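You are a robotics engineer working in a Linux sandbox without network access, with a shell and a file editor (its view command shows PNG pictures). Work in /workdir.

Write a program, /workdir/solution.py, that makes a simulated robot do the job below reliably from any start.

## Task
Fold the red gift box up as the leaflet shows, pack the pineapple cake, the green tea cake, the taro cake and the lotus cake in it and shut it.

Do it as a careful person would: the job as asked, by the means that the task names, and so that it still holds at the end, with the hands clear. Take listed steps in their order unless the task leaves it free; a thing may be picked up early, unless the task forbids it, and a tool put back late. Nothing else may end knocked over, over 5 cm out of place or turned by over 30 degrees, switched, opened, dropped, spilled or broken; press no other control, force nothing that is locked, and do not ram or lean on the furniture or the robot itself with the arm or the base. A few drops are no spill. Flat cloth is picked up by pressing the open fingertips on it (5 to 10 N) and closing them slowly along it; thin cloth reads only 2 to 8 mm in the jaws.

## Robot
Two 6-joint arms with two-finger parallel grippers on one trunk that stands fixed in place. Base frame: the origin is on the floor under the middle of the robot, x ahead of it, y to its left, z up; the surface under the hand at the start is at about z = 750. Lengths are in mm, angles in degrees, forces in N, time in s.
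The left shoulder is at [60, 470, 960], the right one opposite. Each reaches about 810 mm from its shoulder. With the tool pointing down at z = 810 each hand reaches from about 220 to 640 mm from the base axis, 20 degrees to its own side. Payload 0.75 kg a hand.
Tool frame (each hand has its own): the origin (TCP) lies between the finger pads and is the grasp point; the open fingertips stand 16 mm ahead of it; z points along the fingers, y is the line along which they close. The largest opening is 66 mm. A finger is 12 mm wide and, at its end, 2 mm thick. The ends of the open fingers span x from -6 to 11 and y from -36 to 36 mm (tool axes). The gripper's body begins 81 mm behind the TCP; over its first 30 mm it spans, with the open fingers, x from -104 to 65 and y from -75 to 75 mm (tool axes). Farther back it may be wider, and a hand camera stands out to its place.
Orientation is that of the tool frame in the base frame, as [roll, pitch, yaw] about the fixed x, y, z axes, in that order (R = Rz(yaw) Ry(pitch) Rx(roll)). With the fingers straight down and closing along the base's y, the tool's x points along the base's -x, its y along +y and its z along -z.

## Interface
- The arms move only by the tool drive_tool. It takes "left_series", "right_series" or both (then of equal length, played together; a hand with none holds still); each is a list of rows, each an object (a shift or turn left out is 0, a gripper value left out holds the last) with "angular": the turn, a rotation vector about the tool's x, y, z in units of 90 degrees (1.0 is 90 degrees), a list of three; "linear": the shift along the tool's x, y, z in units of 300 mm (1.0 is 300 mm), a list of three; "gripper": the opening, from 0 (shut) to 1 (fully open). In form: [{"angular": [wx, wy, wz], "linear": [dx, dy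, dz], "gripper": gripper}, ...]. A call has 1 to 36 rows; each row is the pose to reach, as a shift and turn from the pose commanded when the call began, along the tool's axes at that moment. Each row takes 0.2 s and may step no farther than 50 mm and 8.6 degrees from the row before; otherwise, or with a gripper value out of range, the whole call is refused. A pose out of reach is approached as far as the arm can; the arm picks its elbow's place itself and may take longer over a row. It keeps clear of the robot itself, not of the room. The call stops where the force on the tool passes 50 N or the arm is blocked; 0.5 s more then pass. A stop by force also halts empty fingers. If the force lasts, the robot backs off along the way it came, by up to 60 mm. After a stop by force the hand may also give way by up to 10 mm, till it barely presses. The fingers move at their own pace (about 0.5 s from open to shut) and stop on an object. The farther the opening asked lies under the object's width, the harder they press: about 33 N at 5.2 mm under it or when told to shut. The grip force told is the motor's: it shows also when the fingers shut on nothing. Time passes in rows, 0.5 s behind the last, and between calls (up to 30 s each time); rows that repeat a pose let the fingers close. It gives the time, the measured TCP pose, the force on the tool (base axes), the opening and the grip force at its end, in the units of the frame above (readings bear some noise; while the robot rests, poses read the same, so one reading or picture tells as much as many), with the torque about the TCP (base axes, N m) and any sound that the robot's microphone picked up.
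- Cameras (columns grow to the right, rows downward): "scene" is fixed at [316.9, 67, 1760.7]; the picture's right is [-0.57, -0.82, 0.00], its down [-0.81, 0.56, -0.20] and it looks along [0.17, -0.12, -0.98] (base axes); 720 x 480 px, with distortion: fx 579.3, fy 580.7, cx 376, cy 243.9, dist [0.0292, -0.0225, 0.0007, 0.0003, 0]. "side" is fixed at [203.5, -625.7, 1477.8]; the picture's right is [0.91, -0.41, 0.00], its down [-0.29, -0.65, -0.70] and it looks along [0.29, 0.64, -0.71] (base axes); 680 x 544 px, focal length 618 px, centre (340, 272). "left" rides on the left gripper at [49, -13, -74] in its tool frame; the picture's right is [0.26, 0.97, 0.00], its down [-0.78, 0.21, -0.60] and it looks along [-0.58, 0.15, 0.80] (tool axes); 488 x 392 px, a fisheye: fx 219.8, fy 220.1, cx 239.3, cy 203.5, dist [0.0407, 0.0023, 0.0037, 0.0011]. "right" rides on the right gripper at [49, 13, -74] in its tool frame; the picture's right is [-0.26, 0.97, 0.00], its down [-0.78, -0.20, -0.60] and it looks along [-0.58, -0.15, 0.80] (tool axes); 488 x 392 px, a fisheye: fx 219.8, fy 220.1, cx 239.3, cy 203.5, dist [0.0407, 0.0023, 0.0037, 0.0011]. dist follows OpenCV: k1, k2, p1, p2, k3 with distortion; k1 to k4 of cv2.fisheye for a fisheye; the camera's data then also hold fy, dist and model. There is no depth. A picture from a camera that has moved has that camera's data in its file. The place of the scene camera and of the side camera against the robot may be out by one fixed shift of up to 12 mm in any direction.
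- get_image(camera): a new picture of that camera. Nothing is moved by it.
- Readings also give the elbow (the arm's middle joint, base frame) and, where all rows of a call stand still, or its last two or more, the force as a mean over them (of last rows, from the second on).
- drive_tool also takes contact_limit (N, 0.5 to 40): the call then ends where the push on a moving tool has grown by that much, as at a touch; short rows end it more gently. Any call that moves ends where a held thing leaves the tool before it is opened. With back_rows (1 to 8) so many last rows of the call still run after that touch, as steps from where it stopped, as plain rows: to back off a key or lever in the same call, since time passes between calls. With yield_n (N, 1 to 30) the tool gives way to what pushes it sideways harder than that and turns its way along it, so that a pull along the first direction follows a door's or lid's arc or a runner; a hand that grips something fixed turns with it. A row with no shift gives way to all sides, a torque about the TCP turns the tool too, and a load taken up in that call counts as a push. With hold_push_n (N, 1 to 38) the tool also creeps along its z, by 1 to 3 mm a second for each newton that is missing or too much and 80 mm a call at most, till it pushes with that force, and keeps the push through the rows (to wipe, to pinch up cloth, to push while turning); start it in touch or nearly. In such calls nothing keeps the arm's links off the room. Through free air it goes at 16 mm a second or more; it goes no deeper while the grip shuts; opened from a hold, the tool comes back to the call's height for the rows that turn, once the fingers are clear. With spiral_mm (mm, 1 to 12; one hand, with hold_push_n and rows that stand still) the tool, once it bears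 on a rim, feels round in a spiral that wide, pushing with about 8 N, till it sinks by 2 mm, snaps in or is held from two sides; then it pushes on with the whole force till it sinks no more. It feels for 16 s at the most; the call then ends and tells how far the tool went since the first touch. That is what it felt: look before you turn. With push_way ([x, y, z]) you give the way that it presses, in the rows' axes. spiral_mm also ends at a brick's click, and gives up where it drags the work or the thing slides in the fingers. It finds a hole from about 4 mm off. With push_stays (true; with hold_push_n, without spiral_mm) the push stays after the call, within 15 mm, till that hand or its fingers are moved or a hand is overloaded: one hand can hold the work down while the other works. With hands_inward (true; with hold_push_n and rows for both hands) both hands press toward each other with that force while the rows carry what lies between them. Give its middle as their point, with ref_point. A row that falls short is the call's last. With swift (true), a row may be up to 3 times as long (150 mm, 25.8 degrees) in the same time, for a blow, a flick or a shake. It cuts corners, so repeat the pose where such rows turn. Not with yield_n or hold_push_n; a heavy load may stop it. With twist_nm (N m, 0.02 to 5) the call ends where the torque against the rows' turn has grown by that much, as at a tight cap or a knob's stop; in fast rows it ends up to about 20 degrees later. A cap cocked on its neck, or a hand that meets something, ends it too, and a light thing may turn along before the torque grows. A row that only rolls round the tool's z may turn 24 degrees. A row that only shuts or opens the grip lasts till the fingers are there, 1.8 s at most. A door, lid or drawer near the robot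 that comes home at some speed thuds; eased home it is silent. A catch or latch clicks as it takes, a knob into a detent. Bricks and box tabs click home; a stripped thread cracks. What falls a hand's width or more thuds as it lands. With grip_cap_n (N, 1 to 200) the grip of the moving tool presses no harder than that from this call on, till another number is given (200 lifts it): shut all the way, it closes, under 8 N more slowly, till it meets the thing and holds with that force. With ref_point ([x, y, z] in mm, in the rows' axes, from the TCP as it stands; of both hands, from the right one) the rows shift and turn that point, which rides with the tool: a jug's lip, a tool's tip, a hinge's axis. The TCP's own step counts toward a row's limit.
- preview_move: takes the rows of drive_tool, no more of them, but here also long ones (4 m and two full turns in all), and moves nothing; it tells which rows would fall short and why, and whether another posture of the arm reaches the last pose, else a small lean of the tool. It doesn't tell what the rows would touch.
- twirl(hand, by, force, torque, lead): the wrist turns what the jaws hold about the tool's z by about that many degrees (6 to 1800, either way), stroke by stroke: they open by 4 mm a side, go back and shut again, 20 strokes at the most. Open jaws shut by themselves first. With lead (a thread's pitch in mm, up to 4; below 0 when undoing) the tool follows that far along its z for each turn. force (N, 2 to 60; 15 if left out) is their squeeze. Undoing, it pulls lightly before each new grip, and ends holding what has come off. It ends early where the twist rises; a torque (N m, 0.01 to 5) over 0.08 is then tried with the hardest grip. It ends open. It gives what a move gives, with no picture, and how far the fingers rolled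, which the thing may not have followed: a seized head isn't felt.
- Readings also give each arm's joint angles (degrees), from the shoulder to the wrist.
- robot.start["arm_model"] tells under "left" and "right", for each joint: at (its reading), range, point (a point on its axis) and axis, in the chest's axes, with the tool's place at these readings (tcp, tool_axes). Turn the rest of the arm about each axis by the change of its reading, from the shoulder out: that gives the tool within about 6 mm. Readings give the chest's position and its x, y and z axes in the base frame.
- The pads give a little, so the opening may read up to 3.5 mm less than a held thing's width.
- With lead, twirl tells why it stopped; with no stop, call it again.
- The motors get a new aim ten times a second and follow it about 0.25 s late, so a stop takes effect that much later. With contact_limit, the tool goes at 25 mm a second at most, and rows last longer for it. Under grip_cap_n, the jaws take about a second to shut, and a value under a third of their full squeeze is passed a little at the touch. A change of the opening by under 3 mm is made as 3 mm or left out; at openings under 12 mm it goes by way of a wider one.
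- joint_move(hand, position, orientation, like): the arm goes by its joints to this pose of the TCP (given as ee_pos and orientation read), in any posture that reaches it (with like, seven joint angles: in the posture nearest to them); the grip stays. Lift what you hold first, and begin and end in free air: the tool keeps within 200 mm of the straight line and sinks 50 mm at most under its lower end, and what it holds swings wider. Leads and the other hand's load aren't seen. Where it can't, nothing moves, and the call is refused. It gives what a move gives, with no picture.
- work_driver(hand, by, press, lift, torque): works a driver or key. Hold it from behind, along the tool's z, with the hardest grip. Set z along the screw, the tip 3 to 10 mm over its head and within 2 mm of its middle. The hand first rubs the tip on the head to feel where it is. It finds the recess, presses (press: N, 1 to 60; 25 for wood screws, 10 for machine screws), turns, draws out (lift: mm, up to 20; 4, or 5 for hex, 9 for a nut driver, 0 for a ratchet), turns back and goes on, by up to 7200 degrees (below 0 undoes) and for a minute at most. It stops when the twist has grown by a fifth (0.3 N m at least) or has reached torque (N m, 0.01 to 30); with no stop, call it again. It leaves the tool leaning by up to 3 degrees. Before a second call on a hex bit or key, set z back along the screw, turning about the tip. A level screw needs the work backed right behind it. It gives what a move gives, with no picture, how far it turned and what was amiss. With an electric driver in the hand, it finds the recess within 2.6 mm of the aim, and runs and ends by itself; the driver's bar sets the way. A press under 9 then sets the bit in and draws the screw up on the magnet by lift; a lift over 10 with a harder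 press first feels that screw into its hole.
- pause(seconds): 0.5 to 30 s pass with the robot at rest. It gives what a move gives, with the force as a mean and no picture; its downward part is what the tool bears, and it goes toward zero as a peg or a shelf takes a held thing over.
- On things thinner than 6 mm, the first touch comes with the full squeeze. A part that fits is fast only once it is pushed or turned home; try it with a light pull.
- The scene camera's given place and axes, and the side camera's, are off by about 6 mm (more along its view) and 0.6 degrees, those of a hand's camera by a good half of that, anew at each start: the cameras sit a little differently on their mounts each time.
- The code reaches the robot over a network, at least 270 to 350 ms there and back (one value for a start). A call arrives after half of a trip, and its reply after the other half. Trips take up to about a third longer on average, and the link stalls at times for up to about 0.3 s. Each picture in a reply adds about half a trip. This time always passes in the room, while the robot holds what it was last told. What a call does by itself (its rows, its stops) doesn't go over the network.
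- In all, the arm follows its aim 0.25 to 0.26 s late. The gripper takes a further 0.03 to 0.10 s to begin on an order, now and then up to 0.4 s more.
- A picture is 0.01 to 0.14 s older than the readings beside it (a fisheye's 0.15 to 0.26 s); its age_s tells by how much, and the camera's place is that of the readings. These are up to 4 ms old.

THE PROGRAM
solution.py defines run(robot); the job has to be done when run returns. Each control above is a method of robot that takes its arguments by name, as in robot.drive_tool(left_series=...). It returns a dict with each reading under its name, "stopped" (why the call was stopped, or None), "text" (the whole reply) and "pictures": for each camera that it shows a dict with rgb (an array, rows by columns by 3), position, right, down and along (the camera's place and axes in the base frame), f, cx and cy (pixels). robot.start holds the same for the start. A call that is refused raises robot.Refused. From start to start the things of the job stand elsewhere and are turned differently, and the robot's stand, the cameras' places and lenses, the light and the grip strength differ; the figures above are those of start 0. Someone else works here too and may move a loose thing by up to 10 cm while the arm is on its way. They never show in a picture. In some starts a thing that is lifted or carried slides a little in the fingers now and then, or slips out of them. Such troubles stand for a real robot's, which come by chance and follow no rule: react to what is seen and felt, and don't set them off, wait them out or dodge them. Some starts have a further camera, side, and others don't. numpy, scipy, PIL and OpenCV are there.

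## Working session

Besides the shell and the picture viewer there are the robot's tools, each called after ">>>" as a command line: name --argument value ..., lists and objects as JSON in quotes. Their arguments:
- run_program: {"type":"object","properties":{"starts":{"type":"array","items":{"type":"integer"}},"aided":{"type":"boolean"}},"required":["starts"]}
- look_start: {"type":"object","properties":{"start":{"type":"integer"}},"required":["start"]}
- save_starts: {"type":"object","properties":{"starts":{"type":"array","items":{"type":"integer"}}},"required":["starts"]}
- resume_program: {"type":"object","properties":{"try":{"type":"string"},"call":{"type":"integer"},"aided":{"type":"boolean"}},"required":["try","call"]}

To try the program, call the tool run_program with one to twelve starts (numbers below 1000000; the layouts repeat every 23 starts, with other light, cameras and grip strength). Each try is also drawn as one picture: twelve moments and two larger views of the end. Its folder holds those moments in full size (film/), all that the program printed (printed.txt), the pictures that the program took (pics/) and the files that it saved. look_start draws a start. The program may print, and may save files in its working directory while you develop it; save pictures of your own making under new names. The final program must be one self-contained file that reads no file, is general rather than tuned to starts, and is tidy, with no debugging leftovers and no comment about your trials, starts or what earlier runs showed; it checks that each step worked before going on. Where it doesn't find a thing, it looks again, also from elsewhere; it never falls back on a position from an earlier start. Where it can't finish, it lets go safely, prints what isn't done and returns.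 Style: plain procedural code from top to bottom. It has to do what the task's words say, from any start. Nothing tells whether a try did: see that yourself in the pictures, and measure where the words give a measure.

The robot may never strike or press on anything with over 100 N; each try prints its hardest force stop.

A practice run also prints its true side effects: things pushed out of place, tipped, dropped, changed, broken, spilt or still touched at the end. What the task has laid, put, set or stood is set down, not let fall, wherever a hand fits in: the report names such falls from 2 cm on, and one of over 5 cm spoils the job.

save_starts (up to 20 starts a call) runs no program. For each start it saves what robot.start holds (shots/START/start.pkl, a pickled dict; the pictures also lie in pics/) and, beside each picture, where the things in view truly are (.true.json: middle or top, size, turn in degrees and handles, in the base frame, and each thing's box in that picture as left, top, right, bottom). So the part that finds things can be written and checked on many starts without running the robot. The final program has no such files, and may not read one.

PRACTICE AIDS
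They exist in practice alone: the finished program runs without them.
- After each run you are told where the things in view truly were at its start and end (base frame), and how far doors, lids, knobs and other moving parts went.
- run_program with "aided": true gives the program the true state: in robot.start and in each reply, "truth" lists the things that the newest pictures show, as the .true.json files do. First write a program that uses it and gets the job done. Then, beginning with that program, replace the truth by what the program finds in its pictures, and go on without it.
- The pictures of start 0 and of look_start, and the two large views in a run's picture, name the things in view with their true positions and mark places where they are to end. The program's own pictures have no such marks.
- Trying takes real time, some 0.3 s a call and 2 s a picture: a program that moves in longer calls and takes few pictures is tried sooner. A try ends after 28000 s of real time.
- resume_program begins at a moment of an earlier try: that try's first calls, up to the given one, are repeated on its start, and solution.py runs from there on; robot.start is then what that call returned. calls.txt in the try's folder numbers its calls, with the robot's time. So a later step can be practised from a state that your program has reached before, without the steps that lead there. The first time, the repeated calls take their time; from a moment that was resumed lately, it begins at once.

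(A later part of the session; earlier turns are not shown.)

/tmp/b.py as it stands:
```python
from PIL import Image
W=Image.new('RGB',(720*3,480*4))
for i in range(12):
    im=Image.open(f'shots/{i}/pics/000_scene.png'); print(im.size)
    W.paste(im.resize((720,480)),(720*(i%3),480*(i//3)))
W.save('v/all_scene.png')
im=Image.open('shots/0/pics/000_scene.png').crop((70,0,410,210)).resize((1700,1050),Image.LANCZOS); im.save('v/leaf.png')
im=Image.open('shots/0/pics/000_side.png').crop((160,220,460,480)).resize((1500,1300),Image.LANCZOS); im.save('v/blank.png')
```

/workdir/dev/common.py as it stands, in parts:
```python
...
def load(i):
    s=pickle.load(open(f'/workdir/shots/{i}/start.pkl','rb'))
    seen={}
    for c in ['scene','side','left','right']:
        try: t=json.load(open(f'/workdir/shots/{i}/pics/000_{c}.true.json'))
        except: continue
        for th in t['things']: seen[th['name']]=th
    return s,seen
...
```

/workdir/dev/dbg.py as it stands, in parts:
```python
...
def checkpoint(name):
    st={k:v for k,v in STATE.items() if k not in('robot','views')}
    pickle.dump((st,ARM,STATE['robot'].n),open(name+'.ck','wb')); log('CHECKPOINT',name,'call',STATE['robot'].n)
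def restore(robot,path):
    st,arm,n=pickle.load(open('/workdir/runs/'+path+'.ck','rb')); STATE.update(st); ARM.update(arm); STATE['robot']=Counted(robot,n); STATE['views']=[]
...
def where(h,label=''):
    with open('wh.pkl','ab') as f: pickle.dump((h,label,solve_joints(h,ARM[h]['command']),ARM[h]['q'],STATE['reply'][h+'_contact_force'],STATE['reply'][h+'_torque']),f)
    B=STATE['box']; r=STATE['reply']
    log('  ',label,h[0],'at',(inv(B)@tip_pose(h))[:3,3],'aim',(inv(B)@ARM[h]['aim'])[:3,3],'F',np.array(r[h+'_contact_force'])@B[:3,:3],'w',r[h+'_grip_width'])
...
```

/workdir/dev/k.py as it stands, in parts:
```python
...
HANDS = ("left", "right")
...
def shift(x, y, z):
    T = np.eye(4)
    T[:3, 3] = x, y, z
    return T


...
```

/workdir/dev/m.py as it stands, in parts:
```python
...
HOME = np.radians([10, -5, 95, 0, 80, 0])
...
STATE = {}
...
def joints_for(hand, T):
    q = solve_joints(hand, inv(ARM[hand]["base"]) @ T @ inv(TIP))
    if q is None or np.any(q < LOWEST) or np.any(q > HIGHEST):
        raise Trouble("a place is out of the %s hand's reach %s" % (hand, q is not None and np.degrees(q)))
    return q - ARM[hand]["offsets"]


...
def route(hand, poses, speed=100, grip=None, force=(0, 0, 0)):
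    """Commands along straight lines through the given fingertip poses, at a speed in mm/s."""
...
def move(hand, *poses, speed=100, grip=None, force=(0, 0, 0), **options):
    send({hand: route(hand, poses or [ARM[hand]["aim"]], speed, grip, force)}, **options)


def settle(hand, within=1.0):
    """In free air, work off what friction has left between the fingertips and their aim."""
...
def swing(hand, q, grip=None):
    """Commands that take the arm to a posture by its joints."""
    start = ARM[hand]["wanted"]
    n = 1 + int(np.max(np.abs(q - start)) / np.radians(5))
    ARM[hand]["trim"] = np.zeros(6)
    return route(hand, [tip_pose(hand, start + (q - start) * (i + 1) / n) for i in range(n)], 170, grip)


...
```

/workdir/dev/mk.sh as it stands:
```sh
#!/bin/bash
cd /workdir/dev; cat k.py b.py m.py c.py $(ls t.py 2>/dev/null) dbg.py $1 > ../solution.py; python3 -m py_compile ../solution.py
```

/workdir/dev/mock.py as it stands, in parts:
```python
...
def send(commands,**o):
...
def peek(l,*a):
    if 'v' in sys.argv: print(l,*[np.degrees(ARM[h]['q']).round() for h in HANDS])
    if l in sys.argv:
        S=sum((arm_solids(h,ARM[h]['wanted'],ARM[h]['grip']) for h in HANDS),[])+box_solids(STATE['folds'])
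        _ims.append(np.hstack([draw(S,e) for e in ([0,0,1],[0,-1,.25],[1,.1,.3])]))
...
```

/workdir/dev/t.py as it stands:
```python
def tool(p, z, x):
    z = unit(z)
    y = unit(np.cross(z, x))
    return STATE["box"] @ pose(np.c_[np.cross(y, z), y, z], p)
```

>>> resume_program --try "005_start21" --call 43 --aided true

```text
start 21: the program ran to its end; ended at 280 s after 126 calls; force stops 0; side effects: none; picture: runs/012_start21/film.png
truly, at the start (base frame, mm): red gift box middle [356.0, 37.0, 748.0], turned -89.0 degrees; pineapple cake middle [311.0, 292.0, 757.0], turned -75.0 degrees; red gift box inside top [360.0, 37.0, 749.0], turned -89.0 degrees; green tea cake middle [508.0, 267.0, 757.0], turned 103.0 degrees; taro cake middle [426.0, -216.0, 757.0], turned -149.0 degrees; lotus cake middle [440.0, -312.0, 757.0], turned -125.0 degrees; red gift box right inner wall middle [360.0, -137.0, 748.0], turned to 0.0 degrees (shut 90.0, open 0.0); red gift box right wall top middle [359.0, -108.0, 748.0], turned to 0.0 degrees (shut 90.0, open 0.0); red gift box right outer wall middle [359.0, -78.0, 748.0], turned to -0.0 degrees (shut 90.0, open 0.0); red gift box right front ear middle [280.0, -73.0, 748.0], turned to -0.0 degrees (shut 90.0, open 0.0); red gift box right back ear middle [438.0, -70.0, 748.0], turned to 0.0 degrees (shut 90.0, open 0.0); red gift box front wall middle [276.0, 35.0, 748.0], turned to 0.0 degrees (shut 90.0, open 0.0); red gift box left front ear middle [275.0, 144.0, 748.0], turned to -0.0 degrees (shut 90.0, open 0.0); red gift box left outer wall middle [354.0, 152.0, 748.0], turned to -0.0 degrees (shut 90.0, open 0.0); red gift box left wall top middle [353.0, 182.0, 748.0], turned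 to 0.0 degrees (shut 90.0, open 0.0); red gift box left inner wall middle [353.0, 211.0, 748.0], turned to 0.0 degrees (shut 90.0, open 0.0)
truly, at the end (base frame, mm): red gift box middle [364.0, 39.0, 748.0], turned -91.0 degrees; pineapple cake middle [311.0, 292.0, 757.0], turned -75.0 degrees; red gift box inside top [368.0, 39.0, 749.0], turned -91.0 degrees; green tea cake middle [508.0, 267.0, 757.0], turned 103.0 degrees; taro cake middle [426.0, -216.0, 757.0], turned -149.0 degrees; lotus cake middle [440.0, -312.0, 757.0], turned -125.0 degrees; red gift box left inner wall middle [366.0, 213.0, 748.0], turned to 0.5 degrees (shut 90.0, open 0.0); red gift box left wall top middle [366.0, 184.0, 748.0], turned to 0.3 degrees (shut 90.0, open 0.0); red gift box left outer wall middle [365.0, 154.0, 748.0], turned to -0.0 degrees (shut 90.0, open 0.0); red gift box left back ear middle [444.0, 147.0, 749.0], turned to 2.8 degrees (shut 90.0, open 0.0); red gift box right inner wall middle [362.0, -135.0, 748.0], turned to 0.7 degrees (shut 90.0, open 0.0); red gift box left lid wing middle [526.0, 133.0, 748.0], turned to 0.8 degrees (shut 90.0, open 0.0); red gift box left front ear middle [286.0, 149.0, 748.0], turned to -0.0 degrees (shut 90.0, open 0.0); red gift box right wall top middle [362.0, -106.0, 748.0], turned to 0.6 degrees (shut 90.0, open 0.0)
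truly, parts that move: red gift box right inner wall turns from 90 (shut) to 0 (open) degrees: 0 at the start, 0 to 4.7 on the way, 0.7 at the end; red gift box right wall top turns from 90 (shut) to 0 (open) degrees: 0 at the start, 0 to 5 on the way, 0.6 at the end; red gift box right outer wall turns from 90 (shut) to 0 (open) degrees: -0 at the start, -0 to 3.6 on the way, 0 at the end; red gift box right front ear turns from 90 (shut) to 0 (open) degrees: -0 at the start, -0.1 to 15.8 on the way, 3.1 at the end; red gift box right back ear turns from 90 (shut) to 0 (open) degrees: 0 at the start, 0 to 3.6 on the way, 0.2 at the end; red gift box front wall turns from 90 (shut) to 0 (open) degrees: 0 at the start, 0 to 0 on the way, 0 at the end; red gift box left front ear turns from 90 (shut) to 0 (open) degrees: -0 at the start, -0.2 to 11.4 on the way, -0 at the end; red gift box left outer wall turns from 90 (shut) to 0 (open) degrees: -0 at the start, -0.2 to 2.3 on the way, -0 at the end
```

```bash
cd /workdir && cat $(ls -d runs/* | tail -1)/log.txt
```

```text
    r at [169.8  -0.6   8.7] aim [169.8   0.    8. ] F [1.2 0.7 5.7] w 66.0
    r at [166.9   4.2   9.2] aim [167.3   0.    8.5] F [13.4 -6.   5.7] w 66.0
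    r at [165.3   7.4  22.6] aim [165.3   0.   23. ] F [ 7.6 -1.6 -4. ] w 66.0
#0 up: inner+=4 outer+=2 top+=5 | box ([359.0, 38.0, 748.0], -88.0, 0) []
#1 off: inner+=0 | box ([359.0, 38.0, 748.0], -87.0, 0) []
    r at [106.3  75.3   9.3] aim [105.5  75.    8. ] F [-1.4  1.2  2. ] w 66.0
    r at [93.6 76.8 14.3] aim [103.   75.    8.5] F [ 5.1 -3.6  2.5] w 66.0
    r at [85.7 73.3 28.6] aim [101.  75.  23.] F [-0.3 -1.1 -3.6] w 66.0
#2 up:  | box ([358.0, 39.0, 748.0], -88.0, 0) []
#3 off: inner+=0 | box ([358.0, 39.0, 748.0], -88.0, 0) []
    r at [110.9 -68.5  18.7] aim [109.2 -68.   17. ] F [ 6.8 -3.9 12. ] w 66.0
    r at [105.2 -68.   19.2] aim [106.7 -68.   17.5] F [ 9.8 -3.4  5. ] w 66.0
    r at [103.1 -67.8  32.4] aim [104.7 -68.   32. ] F [ 4.8 -0.8 -3.7] w 66.0
#4 up: fear+=15 inner+=0 | box ([357.0, 39.0, 748.0], -88.0, 0) []
#5 off: bear-=0 fear-=0 fear+=1 inner+=0 | box ([357.0, 39.0, 748.0], -88.0, 0) []
    l at [-173.    -0.4   18.4] aim [-173.5    0.    17. ] F [-4.9 -2.5 10.2] w 66.0
    l at [-171.7    0.6   18.7] aim [-171.    -0.    17.5] F [-10.8  -5.6   6.5] w 66.0
    l at [-169.4    2.3   34.6] aim [-169.    0.   32.] F [-4.1  0.6 -3.5] w 66.0
#6 up: bear-=0 inner-=6 outer-=2 top-=6 fear+=1 inner+=0 | box ([358.0, 37.0, 748.0], -88.0, 0) []
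#7 off: bear-=0 fear+=1 inner+=0 | box ([358.0, 37.0, 748.0], -88.0, 0) []
    l at [-105.9   74.5    3.8] aim [-104.7   75.     3.3] F [-2.5 -1.9  6. ] w 66.0
    l at [-101.7   78.6    4. ] aim [-102.2   75.     3.8] F [-15.9 -10.5   8.2] w 66.0
    l at [-99.3  83.   17.9] aim [-100.2   75.    18.3] F [-5.8 -1.2 -2.5] w 66.0
#8 up: bear-=16 | box ([359.0, 36.0, 748.0], -89.0, 0) []
#9 off: bear-=2 | box ([359.0, 36.0, 748.0], -89.0, 0) []
    l at [-92.3 171.7   9. ] aim [-91. 172.   8.] F [-0.3  0.5  2.5] w 66.0
    l at [-86.7 180.5  12.9] aim [-88.5 172.    8.5] F [-9.3 -4.2  2. ] w 66.0
    l at [-85.5 182.   27. ] aim [-86.5 172.   23. ] F [-5.6  2.4 -4.3] w 66.0
#10 up: bear-=2 wing-=4 lid=1 bear+=3 inner+=0 wing+=2 outer+=3 | box ([361.0, 40.0, 754.0], -91.0, 4) []
#11 off: bear-=2 wing-=0 inner+=0 wing+=1 | box ([361.0, 39.0, 748.0], -90.0, 0) []
    l at [-106.7  -67.1   10.5] aim [-105.5  -68.     8. ] F [-5.9 -2.6 11.7] w 66.0
    l at [-106.1  -65.8   10.6] aim [-103.   -68.     8.5] F [-15.5  -8.1  17.7] w 66.0
    l at [-104.2  -64.8   20.8] aim [-101.  -68.   23.] F [-7.8 -2.6 -3.4] w 66.0
#12 up: fear-=11 fear+=3 inner+=0 | box ([362.0, 38.0, 748.0], -90.0, 0) []
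#13 off: fear+=3 inner+=0 | box ([363.0, 38.0, 748.0], -90.0, 0) []
```

```bash
cd /workdir
cat > dev/e6.py <<'E'
def main(robot):
    restore(robot,'005_start21/cal')
    for h,o,s,trials in (('right','left',1,[(135,85,-70,35),(135,85,72,50)]),
                       ('left','right',-1,[(135,85,72,65),(199.3,100,0,35)])):
        L=lambda u,v,z:tool([u*s,v,z],[0.3*s,0.15,-1],[-s,-1,0])
        send({o:swing(o,joints_for(o,L(-100,50,130)),66)})
        U=STATE['box'][:3,0]*s
        for e,p,v,A in trials:
            hv=np.clip(v,-25,100); hu=-75; t=.25; F=10
            move(o,L(hu,hv,30),grip=30); move(o,L(hu,hv,6),speed=20); move(o,force=(0,0,-18))
            R=lambda u,z:tool([u*s,v,z],[-t*s,0,-1],[0,-1,0])@shift(0,33*np.sign(tool([u,0,z],[-t*s,0,-1],[0,-1,0])[2,1]),0)
            arc=lambda a,r:R(p+r*np.cos(np.radians(a)),.5+r*np.sin(np.radians(a)))
            send({h:swing(h,joints_for(h,R(e+3,70)),66)})
            move(h,R(e+3,8)); settle(h); move(h,R(e+3,-1),speed=15,force=(0,0,-3)); where(h)
            move(h,R(e,0),speed=15,force=-F*U+[0,0,-2]); where(h)
            rows=[]
            for a in range(5,A+1,5): rows+=route(h,[arc(a,e-p)],30,None,-F*(U*np.cos(np.radians(a))+[0,0,np.sin(np.radians(a))]))[-1:]
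            send({h:rows}); where(h); peek('up',[h])
            move(h,arc(A,e-p+8)); peek('off',[h])
            move(h,R(e+15,90)); move(o); move(o,L(hu,hv,30))
        move(o,L(hu,hv,100))
        for x in HANDS: send({x:swing(x,HOME)})
    STATE['robot'].pause(seconds=30); peek('end',['scene','side']); checkpoint('ears')
E
dev/mk.sh e6.py && python3 dev/mock.py
```

```text
mock ok
```

>>> resume_program --try "005_start21" --call 43 --aided true

```text
start 21: the program ran to its end; ended at 250 s after 83 calls; force stops 0; side effects: none; picture: runs/013_start21/film.png
truly, at the start (base frame, mm): red gift box middle [356.0, 37.0, 748.0], turned -89.0 degrees; pineapple cake middle [311.0, 292.0, 757.0], turned -75.0 degrees; red gift box inside top [360.0, 37.0, 749.0], turned -89.0 degrees; green tea cake middle [508.0, 267.0, 757.0], turned 103.0 degrees; taro cake middle [426.0, -216.0, 757.0], turned -149.0 degrees; lotus cake middle [440.0, -312.0, 757.0], turned -125.0 degrees; red gift box right inner wall middle [360.0, -137.0, 748.0], turned to 0.0 degrees (shut 90.0, open 0.0); red gift box right wall top middle [359.0, -108.0, 748.0], turned to 0.0 degrees (shut 90.0, open 0.0); red gift box right outer wall middle [359.0, -78.0, 748.0], turned to -0.0 degrees (shut 90.0, open 0.0); red gift box right front ear middle [280.0, -73.0, 748.0], turned to -0.0 degrees (shut 90.0, open 0.0); red gift box right back ear middle [438.0, -70.0, 748.0], turned to 0.0 degrees (shut 90.0, open 0.0); red gift box front wall middle [276.0, 35.0, 748.0], turned to 0.0 degrees (shut 90.0, open 0.0); red gift box left front ear middle [275.0, 144.0, 748.0], turned to -0.0 degrees (shut 90.0, open 0.0); red gift box left outer wall middle [354.0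, 152.0, 748.0], turned to -0.0 degrees (shut 90.0, open 0.0); red gift box left wall top middle [353.0, 182.0, 748.0], turned to 0.0 degrees (shut 90.0, open 0.0); red gift box left inner wall middle [353.0, 211.0, 748.0], turned to 0.0 degrees (shut 90.0, open 0.0)
truly, at the end (base frame, mm): red gift box middle [357.0, 36.0, 748.0], turned -88.0 degrees; pineapple cake middle [311.0, 292.0, 757.0], turned -75.0 degrees; red gift box inside top [361.0, 36.0, 749.0], turned -88.0 degrees; green tea cake middle [508.0, 267.0, 757.0], turned 103.0 degrees; taro cake middle [426.0, -216.0, 757.0], turned -149.0 degrees; lotus cake middle [440.0, -312.0, 757.0], turned -125.0 degrees; red gift box left inner wall middle [352.0, 210.0, 748.0], turned to 0.0 degrees (shut 90.0, open 0.0); red gift box left wall top middle [353.0, 181.0, 748.0], turned to 0.1 degrees (shut 90.0, open 0.0); red gift box left back ear middle [433.0, 144.0, 758.0], turned to 24.5 degrees (shut 90.0, open 0.0); red gift box left outer wall middle [354.0, 151.0, 748.0], turned to -0.1 degrees (shut 90.0, open 0.0); red gift box right inner wall middle [362.0, -138.0, 748.0], turned to -0.0 degrees (shut 90.0, open 0.0); red gift box left lid wing middle [515.0, 137.0, 748.0], turned to 0.5 degrees (shut 90.0, open 0.0); red gift box right wall top middle [361.0, -109.0, 748.0], turned to 0.0 degrees (shut 90.0, open 0.0); red gift box left front ear middle [275.0, 142.0, 748.0], turned to 0.6 degrees (shut 90.0, open 0.0)
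truly, parts that move: red gift box right inner wall turns from 90 (shut) to 0 (open) degrees: 0 at the start, 0 to 0 on the way, -0 at the end; red gift box right wall top turns from 90 (shut) to 0 (open) degrees: 0 at the start, 0 to 0 on the way, 0 at the end; red gift box right outer wall turns from 90 (shut) to 0 (open) degrees: -0 at the start, -0 to -0 on the way, 0 at the end; red gift box right front ear turns from 90 (shut) to 0 (open) degrees: -0 at the start, -0.3 to 29.5 on the way, 10.5 at the end; red gift box right back ear turns from 90 (shut) to 0 (open) degrees: 0 at the start, 0 to 40.4 on the way, 7.2 at the end; red gift box front wall turns from 90 (shut) to 0 (open) degrees: 0 at the start, 0 to 0.4 on the way, 0.3 at the end; red gift box left front ear turns from 90 (shut) to 0 (open) degrees: -0 at the start, -0 to 0.6 on the way, 0.6 at the end; red gift box left outer wall turns from 90 (shut) to 0 (open) degrees: -0 at the start, -0.1 to 0.1 on the way, -0.1 at the end
```

```bash
cd /workdir && cat $(ls -d runs/* | tail -1)/log.txt
```

```text
    r at [107.2 -72.1   9. ] aim [106. -70.   7.] F [ 4.7 -2.5 13.4] w 66.0
    r at [102.2 -67.8   9.6] aim [103. -70.   8.] F [17.5 -7.6 10.8] w 66.0
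    r at [ 95.9 -67.1  34.2] aim [ 93.9 -70.   37.2] F [ 8.2 -2.  -0.4] w 66.0
#0 up: fear+=29 | box ([358.0, 38.0, 748.0], -89.0, 0) []
#1 off: bear-=0 fear+=10 | box ([358.0, 38.0, 748.0], -89.0, 0) []
    r at [106.5  73.1   8.9] aim [106.  72.   7.] F [0.4 0.6 7.4] w 66.0
    r at [100.4  74.4   9.6] aim [103.  72.   8.] F [10.9 -6.   5.8] w 66.0
    r at [88.8 74.4 41.7] aim [85.1 72.  46.8] F [ 7.9 -4.1  1.8] w 66.0
#2 up: bear+=40 | box ([357.0, 39.0, 748.0], -88.0, 0) []
#3 off: bear+=16 | box ([357.0, 39.0, 748.0], -89.0, 0) []
    l at [-105.5   73.1    8.8] aim [-106.   72.    7.] F [-2.  -1.8  7.4] w 66.0
    l at [-102.5   75.2    9.3] aim [-103.   72.    8.] F [-9.1 -4.6  2.6] w 66.0
    l at [-82.7  76.5  48.9] aim [-74.1  72.   53.8] F [-8.6 -3.7  5.3] w 66.0
#4 up: bear-=53 | box ([357.0, 36.0, 748.0], -88.0, 0) []
#5 off: bear-=24 | box ([357.0, 36.0, 748.0], -88.0, 0) []
    l at [-170.4   -1.7    8.7] aim [-170.3    0.     7. ] F [-3.1 -2.1 18.7] w 66.0
    l at [-169.7   -0.1    8.6] aim [-167.3    0.     8. ] F [-18.6 -13.   19. ] w 66.0
    l at [-140.6   -0.8   65.6] aim [-149.3    0.    65.5] F [-0.2  0.5 -3.2] w 66.0
#6 up: bear-=24 bear+=7 fear+=10 | box ([356.0, 35.0, 748.0], -88.0, 0) []
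#7 off: bear+=7 fear+=10 | box ([356.0, 35.0, 748.0], -88.0, 0) []
#8 end: bear-=24 | box ([357.0, 36.0, 748.0], -88.0, 0) []
CHECKPOINT ears call 126
```

```bash
cd /workdir
cat > dev/e7.py <<'E'
def main(robot):
    restore(robot,'013_start21/ears')
    h,o,s='left','right',-1
    L=lambda u,v,z:tool([u*s,v,z],[0.5*s,0.15,-1],[-s,-1,0])
    send({o:swing(o,joints_for(o,L(-100,0,130)),66)})
    hv=0; hu=-80; t=.25; v=75
    move(o,L(hu,hv,30),grip=30); move(o,L(hu,hv,6),speed=20); move(o,force=(0,0,-18))
    R=lambda u,z:tool([u*s,v,z],[-t*s,0,-1],[0,-1,0])
    def arc(a):
        b=np.radians(a)
        if a<76: return R(85+50*np.cos(b)+2-10*t+1.5*np.sin(b),1.5+50*np.sin(b)-10)
        return R(85+40*np.cos(b)+3.5*np.sin(b),1.5+40*np.sin(b)-1.5*np.cos(b))
    send({h:swing(h,joints_for(h,R(145,70)),0)})
    move(h,R(140,12)); lo=24
    for A in (70,90,110,130,150,170):
        move(h,*[arc(a) for a in range(lo,A+1,2)],speed=50); where(h); peek('to%d'%A,[h,o])
        move(h,*[arc(a) for a in range(A,lo,-2)],speed=50); peek('off',[h,o])
E
dev/mk.sh e7.py && python3 dev/mock.py
```

```text
mock ok
```

>>> resume_program --try "013_start21" --call 126 --aided true

```text
start 21: the program ran to its end; ended at 312 s after 44 calls; force stops 0; side effects: gift box right side is still touched; picture: runs/014_start21/film.png
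truly, at the start (base frame, mm): red gift box middle [356.0, 37.0, 748.0], turned -89.0 degrees; pineapple cake middle [311.0, 292.0, 757.0], turned -75.0 degrees; red gift box inside top [360.0, 37.0, 749.0], turned -89.0 degrees; green tea cake middle [508.0, 267.0, 757.0], turned 103.0 degrees; taro cake middle [426.0, -216.0, 757.0], turned -149.0 degrees; lotus cake middle [440.0, -312.0, 757.0], turned -125.0 degrees; red gift box right inner wall middle [360.0, -137.0, 748.0], turned to 0.0 degrees (shut 90.0, open 0.0); red gift box right wall top middle [359.0, -108.0, 748.0], turned to 0.0 degrees (shut 90.0, open 0.0); red gift box right outer wall middle [359.0, -78.0, 748.0], turned to -0.0 degrees (shut 90.0, open 0.0); red gift box right front ear middle [280.0, -73.0, 748.0], turned to -0.0 degrees (shut 90.0, open 0.0); red gift box right back ear middle [438.0, -70.0, 748.0], turned to 0.0 degrees (shut 90.0, open 0.0); red gift box front wall middle [276.0, 35.0, 748.0], turned to 0.0 degrees (shut 90.0, open 0.0); red gift box left front ear middle [275.0, 144.0, 748.0], turned to -0.0 degrees (shut 90.0, open 0.0); red gift box left outer wall middle [354.0, 152.0, 748.0], turned to -0.0 degrees (shut 90.0, open 0.0); red gift box left wall top middle [353.0, 182.0, 748.0], turned to 0.0 degrees (shut 90.0, open 0.0); red gift box left inner wall middle [353.0, 211.0, 748.0], turned to 0.0 degrees (shut 90.0, open 0.0)
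truly, at the end (base frame, mm): red gift box middle [359.0, 38.0, 748.0], turned -89.0 degrees; pineapple cake middle [311.0, 292.0, 757.0], turned -75.0 degrees; red gift box inside top [363.0, 38.0, 749.0], turned -89.0 degrees; green tea cake middle [508.0, 267.0, 757.0], turned 103.0 degrees; taro cake middle [426.0, -216.0, 757.0], turned -149.0 degrees; lotus cake middle [440.0, -312.0, 757.0], turned -125.0 degrees; red gift box right outer wall middle [362.0, -77.0, 748.0], turned to -0.0 degrees (shut 90.0, open 0.0); red gift box left back ear middle [437.0, 123.0, 771.0], turned to 92.4 degrees (shut 90.0, open 0.0); red gift box right wall top middle [362.0, -107.0, 748.0], turned to 0.0 degrees (shut 90.0, open 0.0); red gift box left wall top middle [356.0, 182.0, 748.0], turned to 0.1 degrees (shut 90.0, open 0.0); red gift box left outer wall middle [357.0, 153.0, 748.0], turned to 0.0 degrees (shut 90.0, open 0.0); red gift box right front ear middle [282.0, -72.0, 752.0], turned to 10.5 degrees (shut 90.0, open 0.0); red gift box right back ear middle [441.0, -69.0, 751.0], turned to 7.3 degrees (shut 90.0, open 0.0); red gift box left inner wall middle [355.0, 212.0, 748.0], turned to 0.0 degrees (shut 90.0, open 0.0); red gift box right inner wall middle [363.0, -137.0, 748.0], turned to -0.0 degrees (shut 90.0, open 0.0); red gift box left lid wing middle [518.0, 137.0, 748.0], turned to 0.5 degrees (shut 90.0, open 0.0)
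truly, parts that move: red gift box right inner wall turns from 90 (shut) to 0 (open) degrees: 0 at the start, 0 to 0 on the way, -0 at the end; red gift box right wall top turns from 90 (shut) to 0 (open) degrees: 0 at the start, 0 to 0 on the way, 0 at the end; red gift box right outer wall turns from 90 (shut) to 0 (open) degrees: -0 at the start, -0 to -0 on the way, -0 at the end; red gift box right front ear turns from 90 (shut) to 0 (open) degrees: -0 at the start, -0.3 to 29.5 on the way, 10.5 at the end; red gift box right back ear turns from 90 (shut) to 0 (open) degrees: 0 at the start, 0 to 40.4 on the way, 7.3 at the end; red gift box front wall turns from 90 (shut) to 0 (open) degrees: 0 at the start, 0 to 0.4 on the way, 0.3 at the end; red gift box left front ear turns from 90 (shut) to 0 (open) degrees: -0 at the start, -0 to 0.6 on the way, 0.6 at the end; red gift box left outer wall turns from 90 (shut) to 0 (open) degrees: -0 at the start, -0.1 to 0.1 on the way, 0 at the end
```

```bash
cd /workdir && cat $(ls -d runs/* | tail -1)/log.txt
```

```text
    l at [-105.8   77.5   39.8] aim [-103.    75.    38.5] F [-4.9 -5.9  2.6] w 0.0
#0 to70: bear-=70 bear+=7 fear+=10 | box ([359.0, 38.0, 748.0], -89.0, 0) []
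#1 off: bear-=29 bear+=7 fear+=10 | box ([359.0, 38.0, 748.0], -89.0, 0) []
    l at [-89.2  76.1  42. ] aim [-88.5  75.   41.5] F [-4.5 -5.2  1.8] w 0.0
#2 to90: bear-=89 bear+=7 fear+=10 | box ([359.0, 38.0, 748.0], -89.0, 0) []
#3 off: bear-=46 bear+=7 fear+=10 | box ([359.0, 38.0, 748.0], -89.0, 0) []
    l at [-77.1  75.7  39.7] aim [-74.6  75.   39.6] F [-4.9 -4.5  1.1] w 0.0
#4 to110: bear-=106 bear+=7 fear+=10 | box ([359.0, 38.0, 748.0], -89.0, 0) []
#5 off: bear-=55 bear+=7 fear+=10 | box ([359.0, 38.0, 748.0], -89.0, 0) []
    l at [-63.4  76.2  34.4] aim [-62.   75.   33.1] F [-4.5 -4.5  1.3] w 0.0
#6 to130: bear-=127 bear+=7 fear+=10 | box ([359.0, 38.0, 748.0], -89.0, 0) []
#7 off: bear-=67 bear+=7 fear+=10 | box ([359.0, 38.0, 748.0], -89.0, 0) []
    l at [-53.7  76.6  23.5] aim [-52.1  75.   22.8] F [-4.9 -4.   2.6] w 0.0
#8 to150: bear-=148 bear+=7 fear+=10 | box ([359.0, 38.0, 748.0], -89.0, 0) []
#9 off: bear-=80 bear+=7 fear+=10 | box ([359.0, 38.0, 748.0], -89.0, 0) []
    l at [-47.7  75.9  11.6] aim [-46.2  75.    9.9] F [-4.4 -4.6  1.9] w 0.0
#10 to170: bear-=167 bear+=7 fear+=10 | box ([359.0, 38.0, 748.0], -89.0, 0) []
#11 off: bear-=92 bear+=7 fear+=10 | box ([359.0, 38.0, 748.0], -89.0, 0) []
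```

```bash
cd /workdir
python3 - <<'P'
import json,glob
for i in range(23):
    T={}
    for f in glob.glob(f'shots/{i}/pics/*.true.json'):
        d=json.load(open(f))
        for t in (d if isinstance(d,list) else d['things']): T[t['name']]=t
    if i==0: print([ (n,t) for n,t in T.items() if 'gift box ' not in n and 'cake' not in n])
    b=T['red gift box']; l=[t for n,t in T.items() if 'leaf' in n]
    print(i,b['centre'],b['yaw'],[(t['centre'],t['yaw']) for t in l])
P
```

```text
[('red gift box', {'name': 'red gift box', 'centre': [452.0, -95.0, 751.0], 'size': [176.0, 108.0, 3.0], 'yaw': 48.0, 'tilt': 0, 'foot_top_z': [750.0, 753.0], 'box': [67, 85, 148, 157]})]
0 [452.0, -95.0, 751.0] 48.0 []
1 [420.0, 152.0, 755.0] -68.0 []
2 [396.0, 18.0, 743.0] -35.0 []
3 [425.0, 109.0, 748.0] 113.0 []
4 [414.0, -7.0, 755.0] 16.0 []
5 [327.0, 13.0, 754.0] -96.0 []
6 [400.0, -163.0, 755.0] -56.0 []
7 [411.0, 58.0, 753.0] -169.0 []
8 [376.0, -95.0, 750.0] -3.0 []
9 [341.0, 117.0, 742.0] -70.0 []
10 [355.0, -42.0, 751.0] -85.0 []
11 [436.0, 163.0, 747.0] 92.0 []
12 [402.0, 71.0, 747.0] -165.0 []
13 [399.0, -41.0, 743.0] 28.0 []
14 [379.0, -52.0, 752.0] -49.0 []
15 [284.0, -51.0, 746.0] -125.0 []
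16 [389.0, 74.0, 755.0] -69.0 []
17 [398.0, -68.0, 746.0] -11.0 []
18 [437.0, -1.0, 752.0] 57.0 []
19 [295.0, -14.0, 749.0] -82.0 []
20 [533.0, -2.0, 757.0] 87.0 []
21 [356.0, 37.0, 748.0] -89.0 []
22 [432.0, 128.0, 745.0] -70.0 []
```

View /workdir/v/top.png

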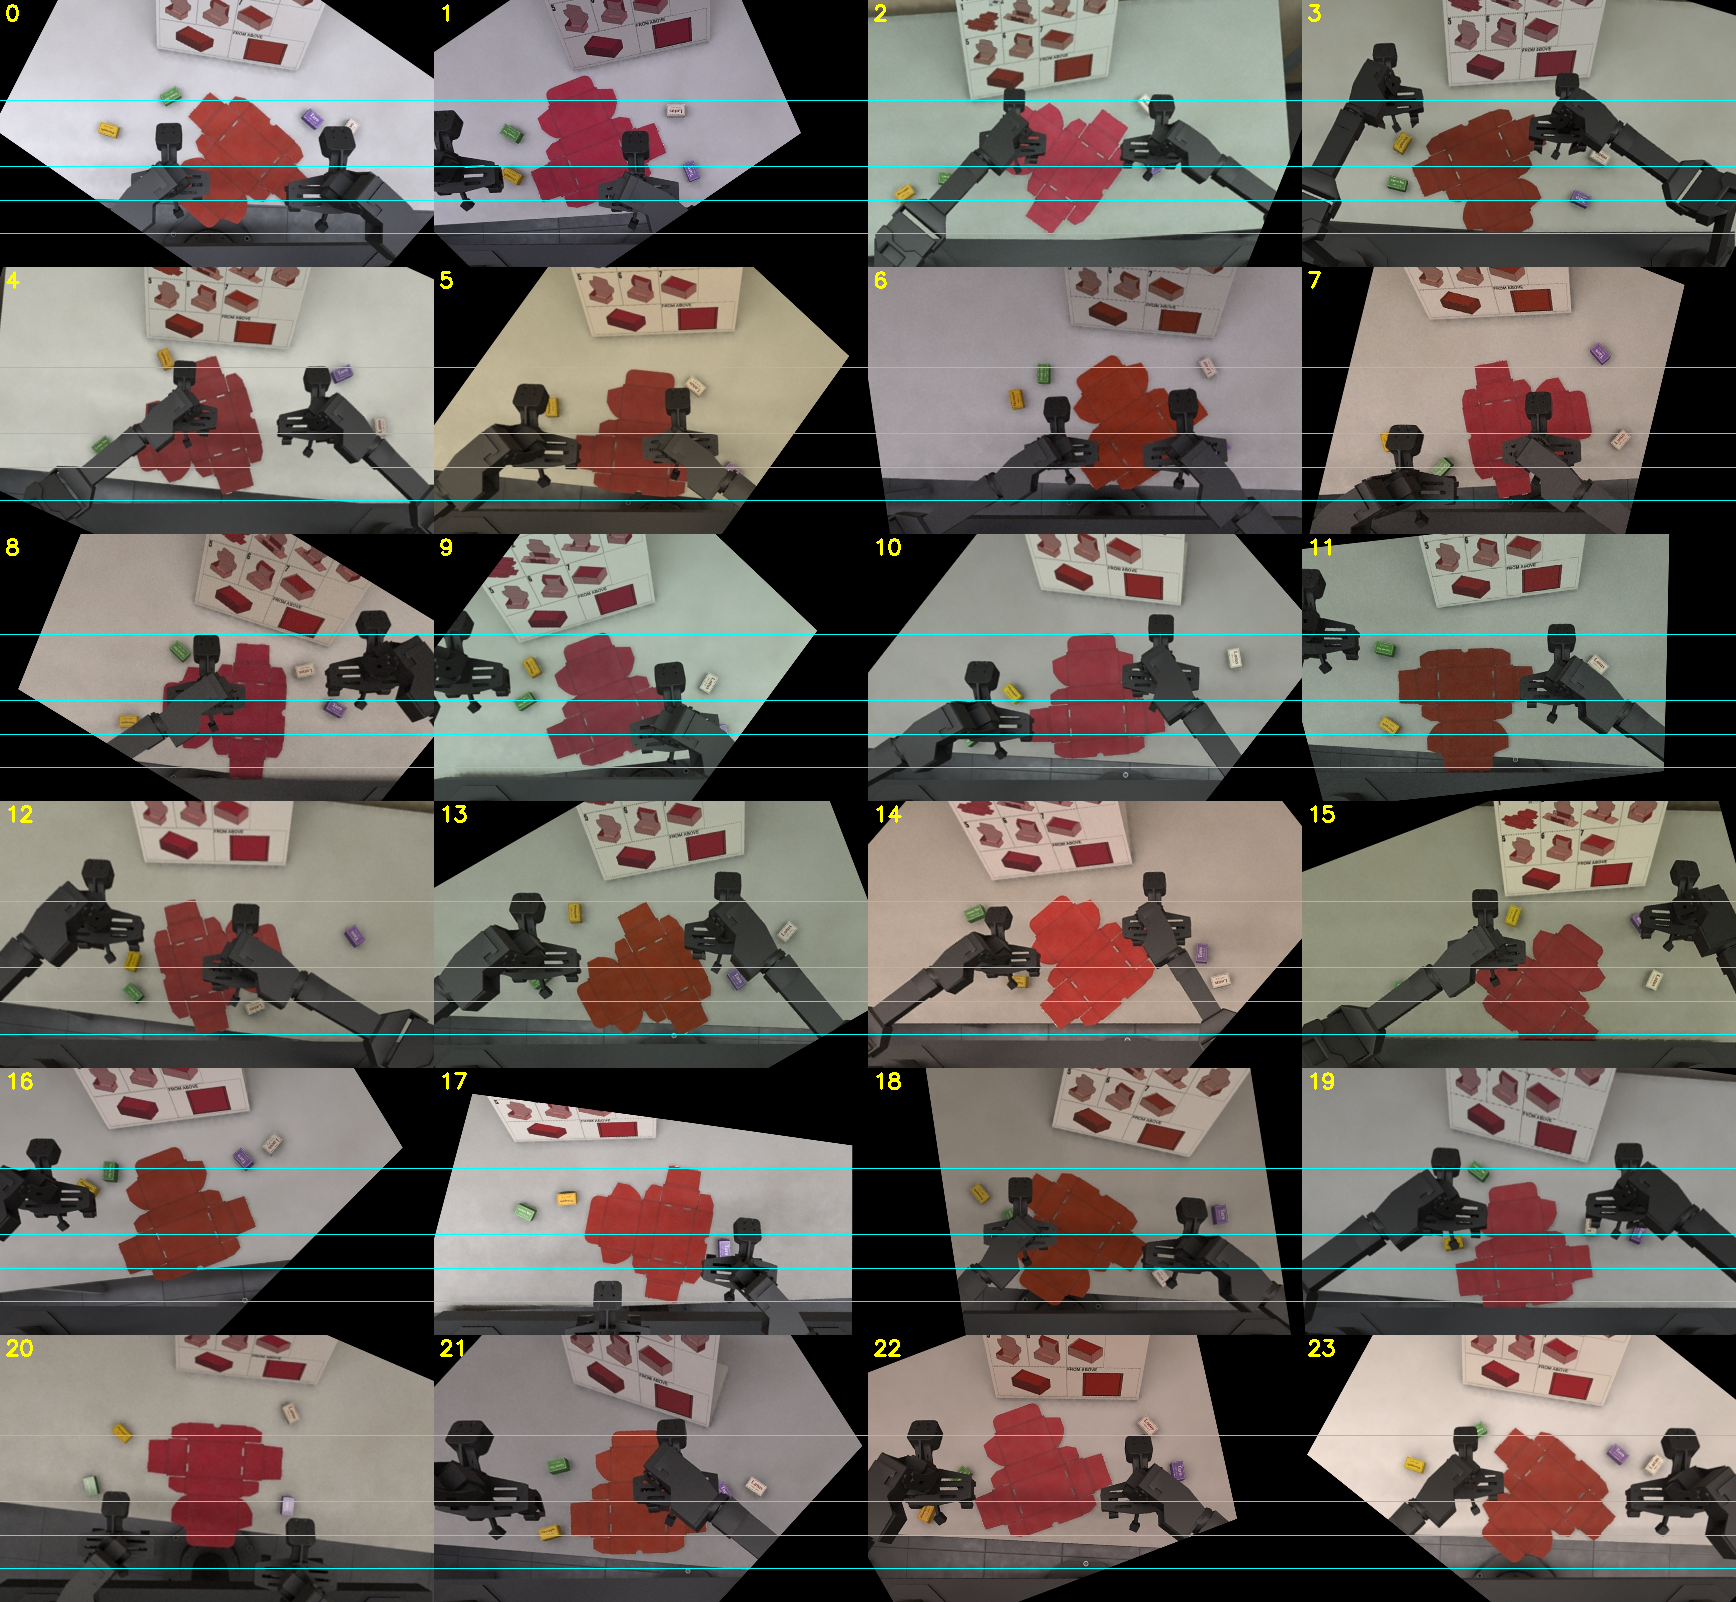

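```bash
cd /workdir && python3 - <<'P'
import json,glob
for i in (20,0,11,8):
    T={}
    for f in glob.glob(f'shots/{i}/pics/*.true.json'):
        d=json.load(open(f))
        for t in (d if isinstance(d,list) else d['things']): T[t['name']]=t
    print(i,[(n[13:],t['now'],t['centre'][2]) for n,t in T.items() if 'now' in t and abs(t['now'])>0.05])
    if i==20: print(T.get('red gift box lid'),T.get('red gift box tuck flap'))
P
```

```text
20 []
{'name': 'red gift box lid', 'centre': [374.0, 6.0, 757.0], 'moves': 'turns', 'axis': [0.05, 1.0, 0.0], 'pivot': [426.0, 3.0, 757.0], 'now': -0.0, 'shut_open': [90.0, 0.0], 'box': [48, 21, 166, 136]} {'name': 'red gift box tuck flap', 'centre': [299.0, 9.0, 757.0], 'handles': [[284.0, 10.0, 757.0]], 'moves': 'turns', 'axis': [0.05, 1.0, 0.0], 'pivot': [322.0, 8.0, 757.0], 'now': -0.0, 'shut_open': [90.0, 0.0], 'box': [57, -6, 169, 74]}
0 []
11 []
8 []
```

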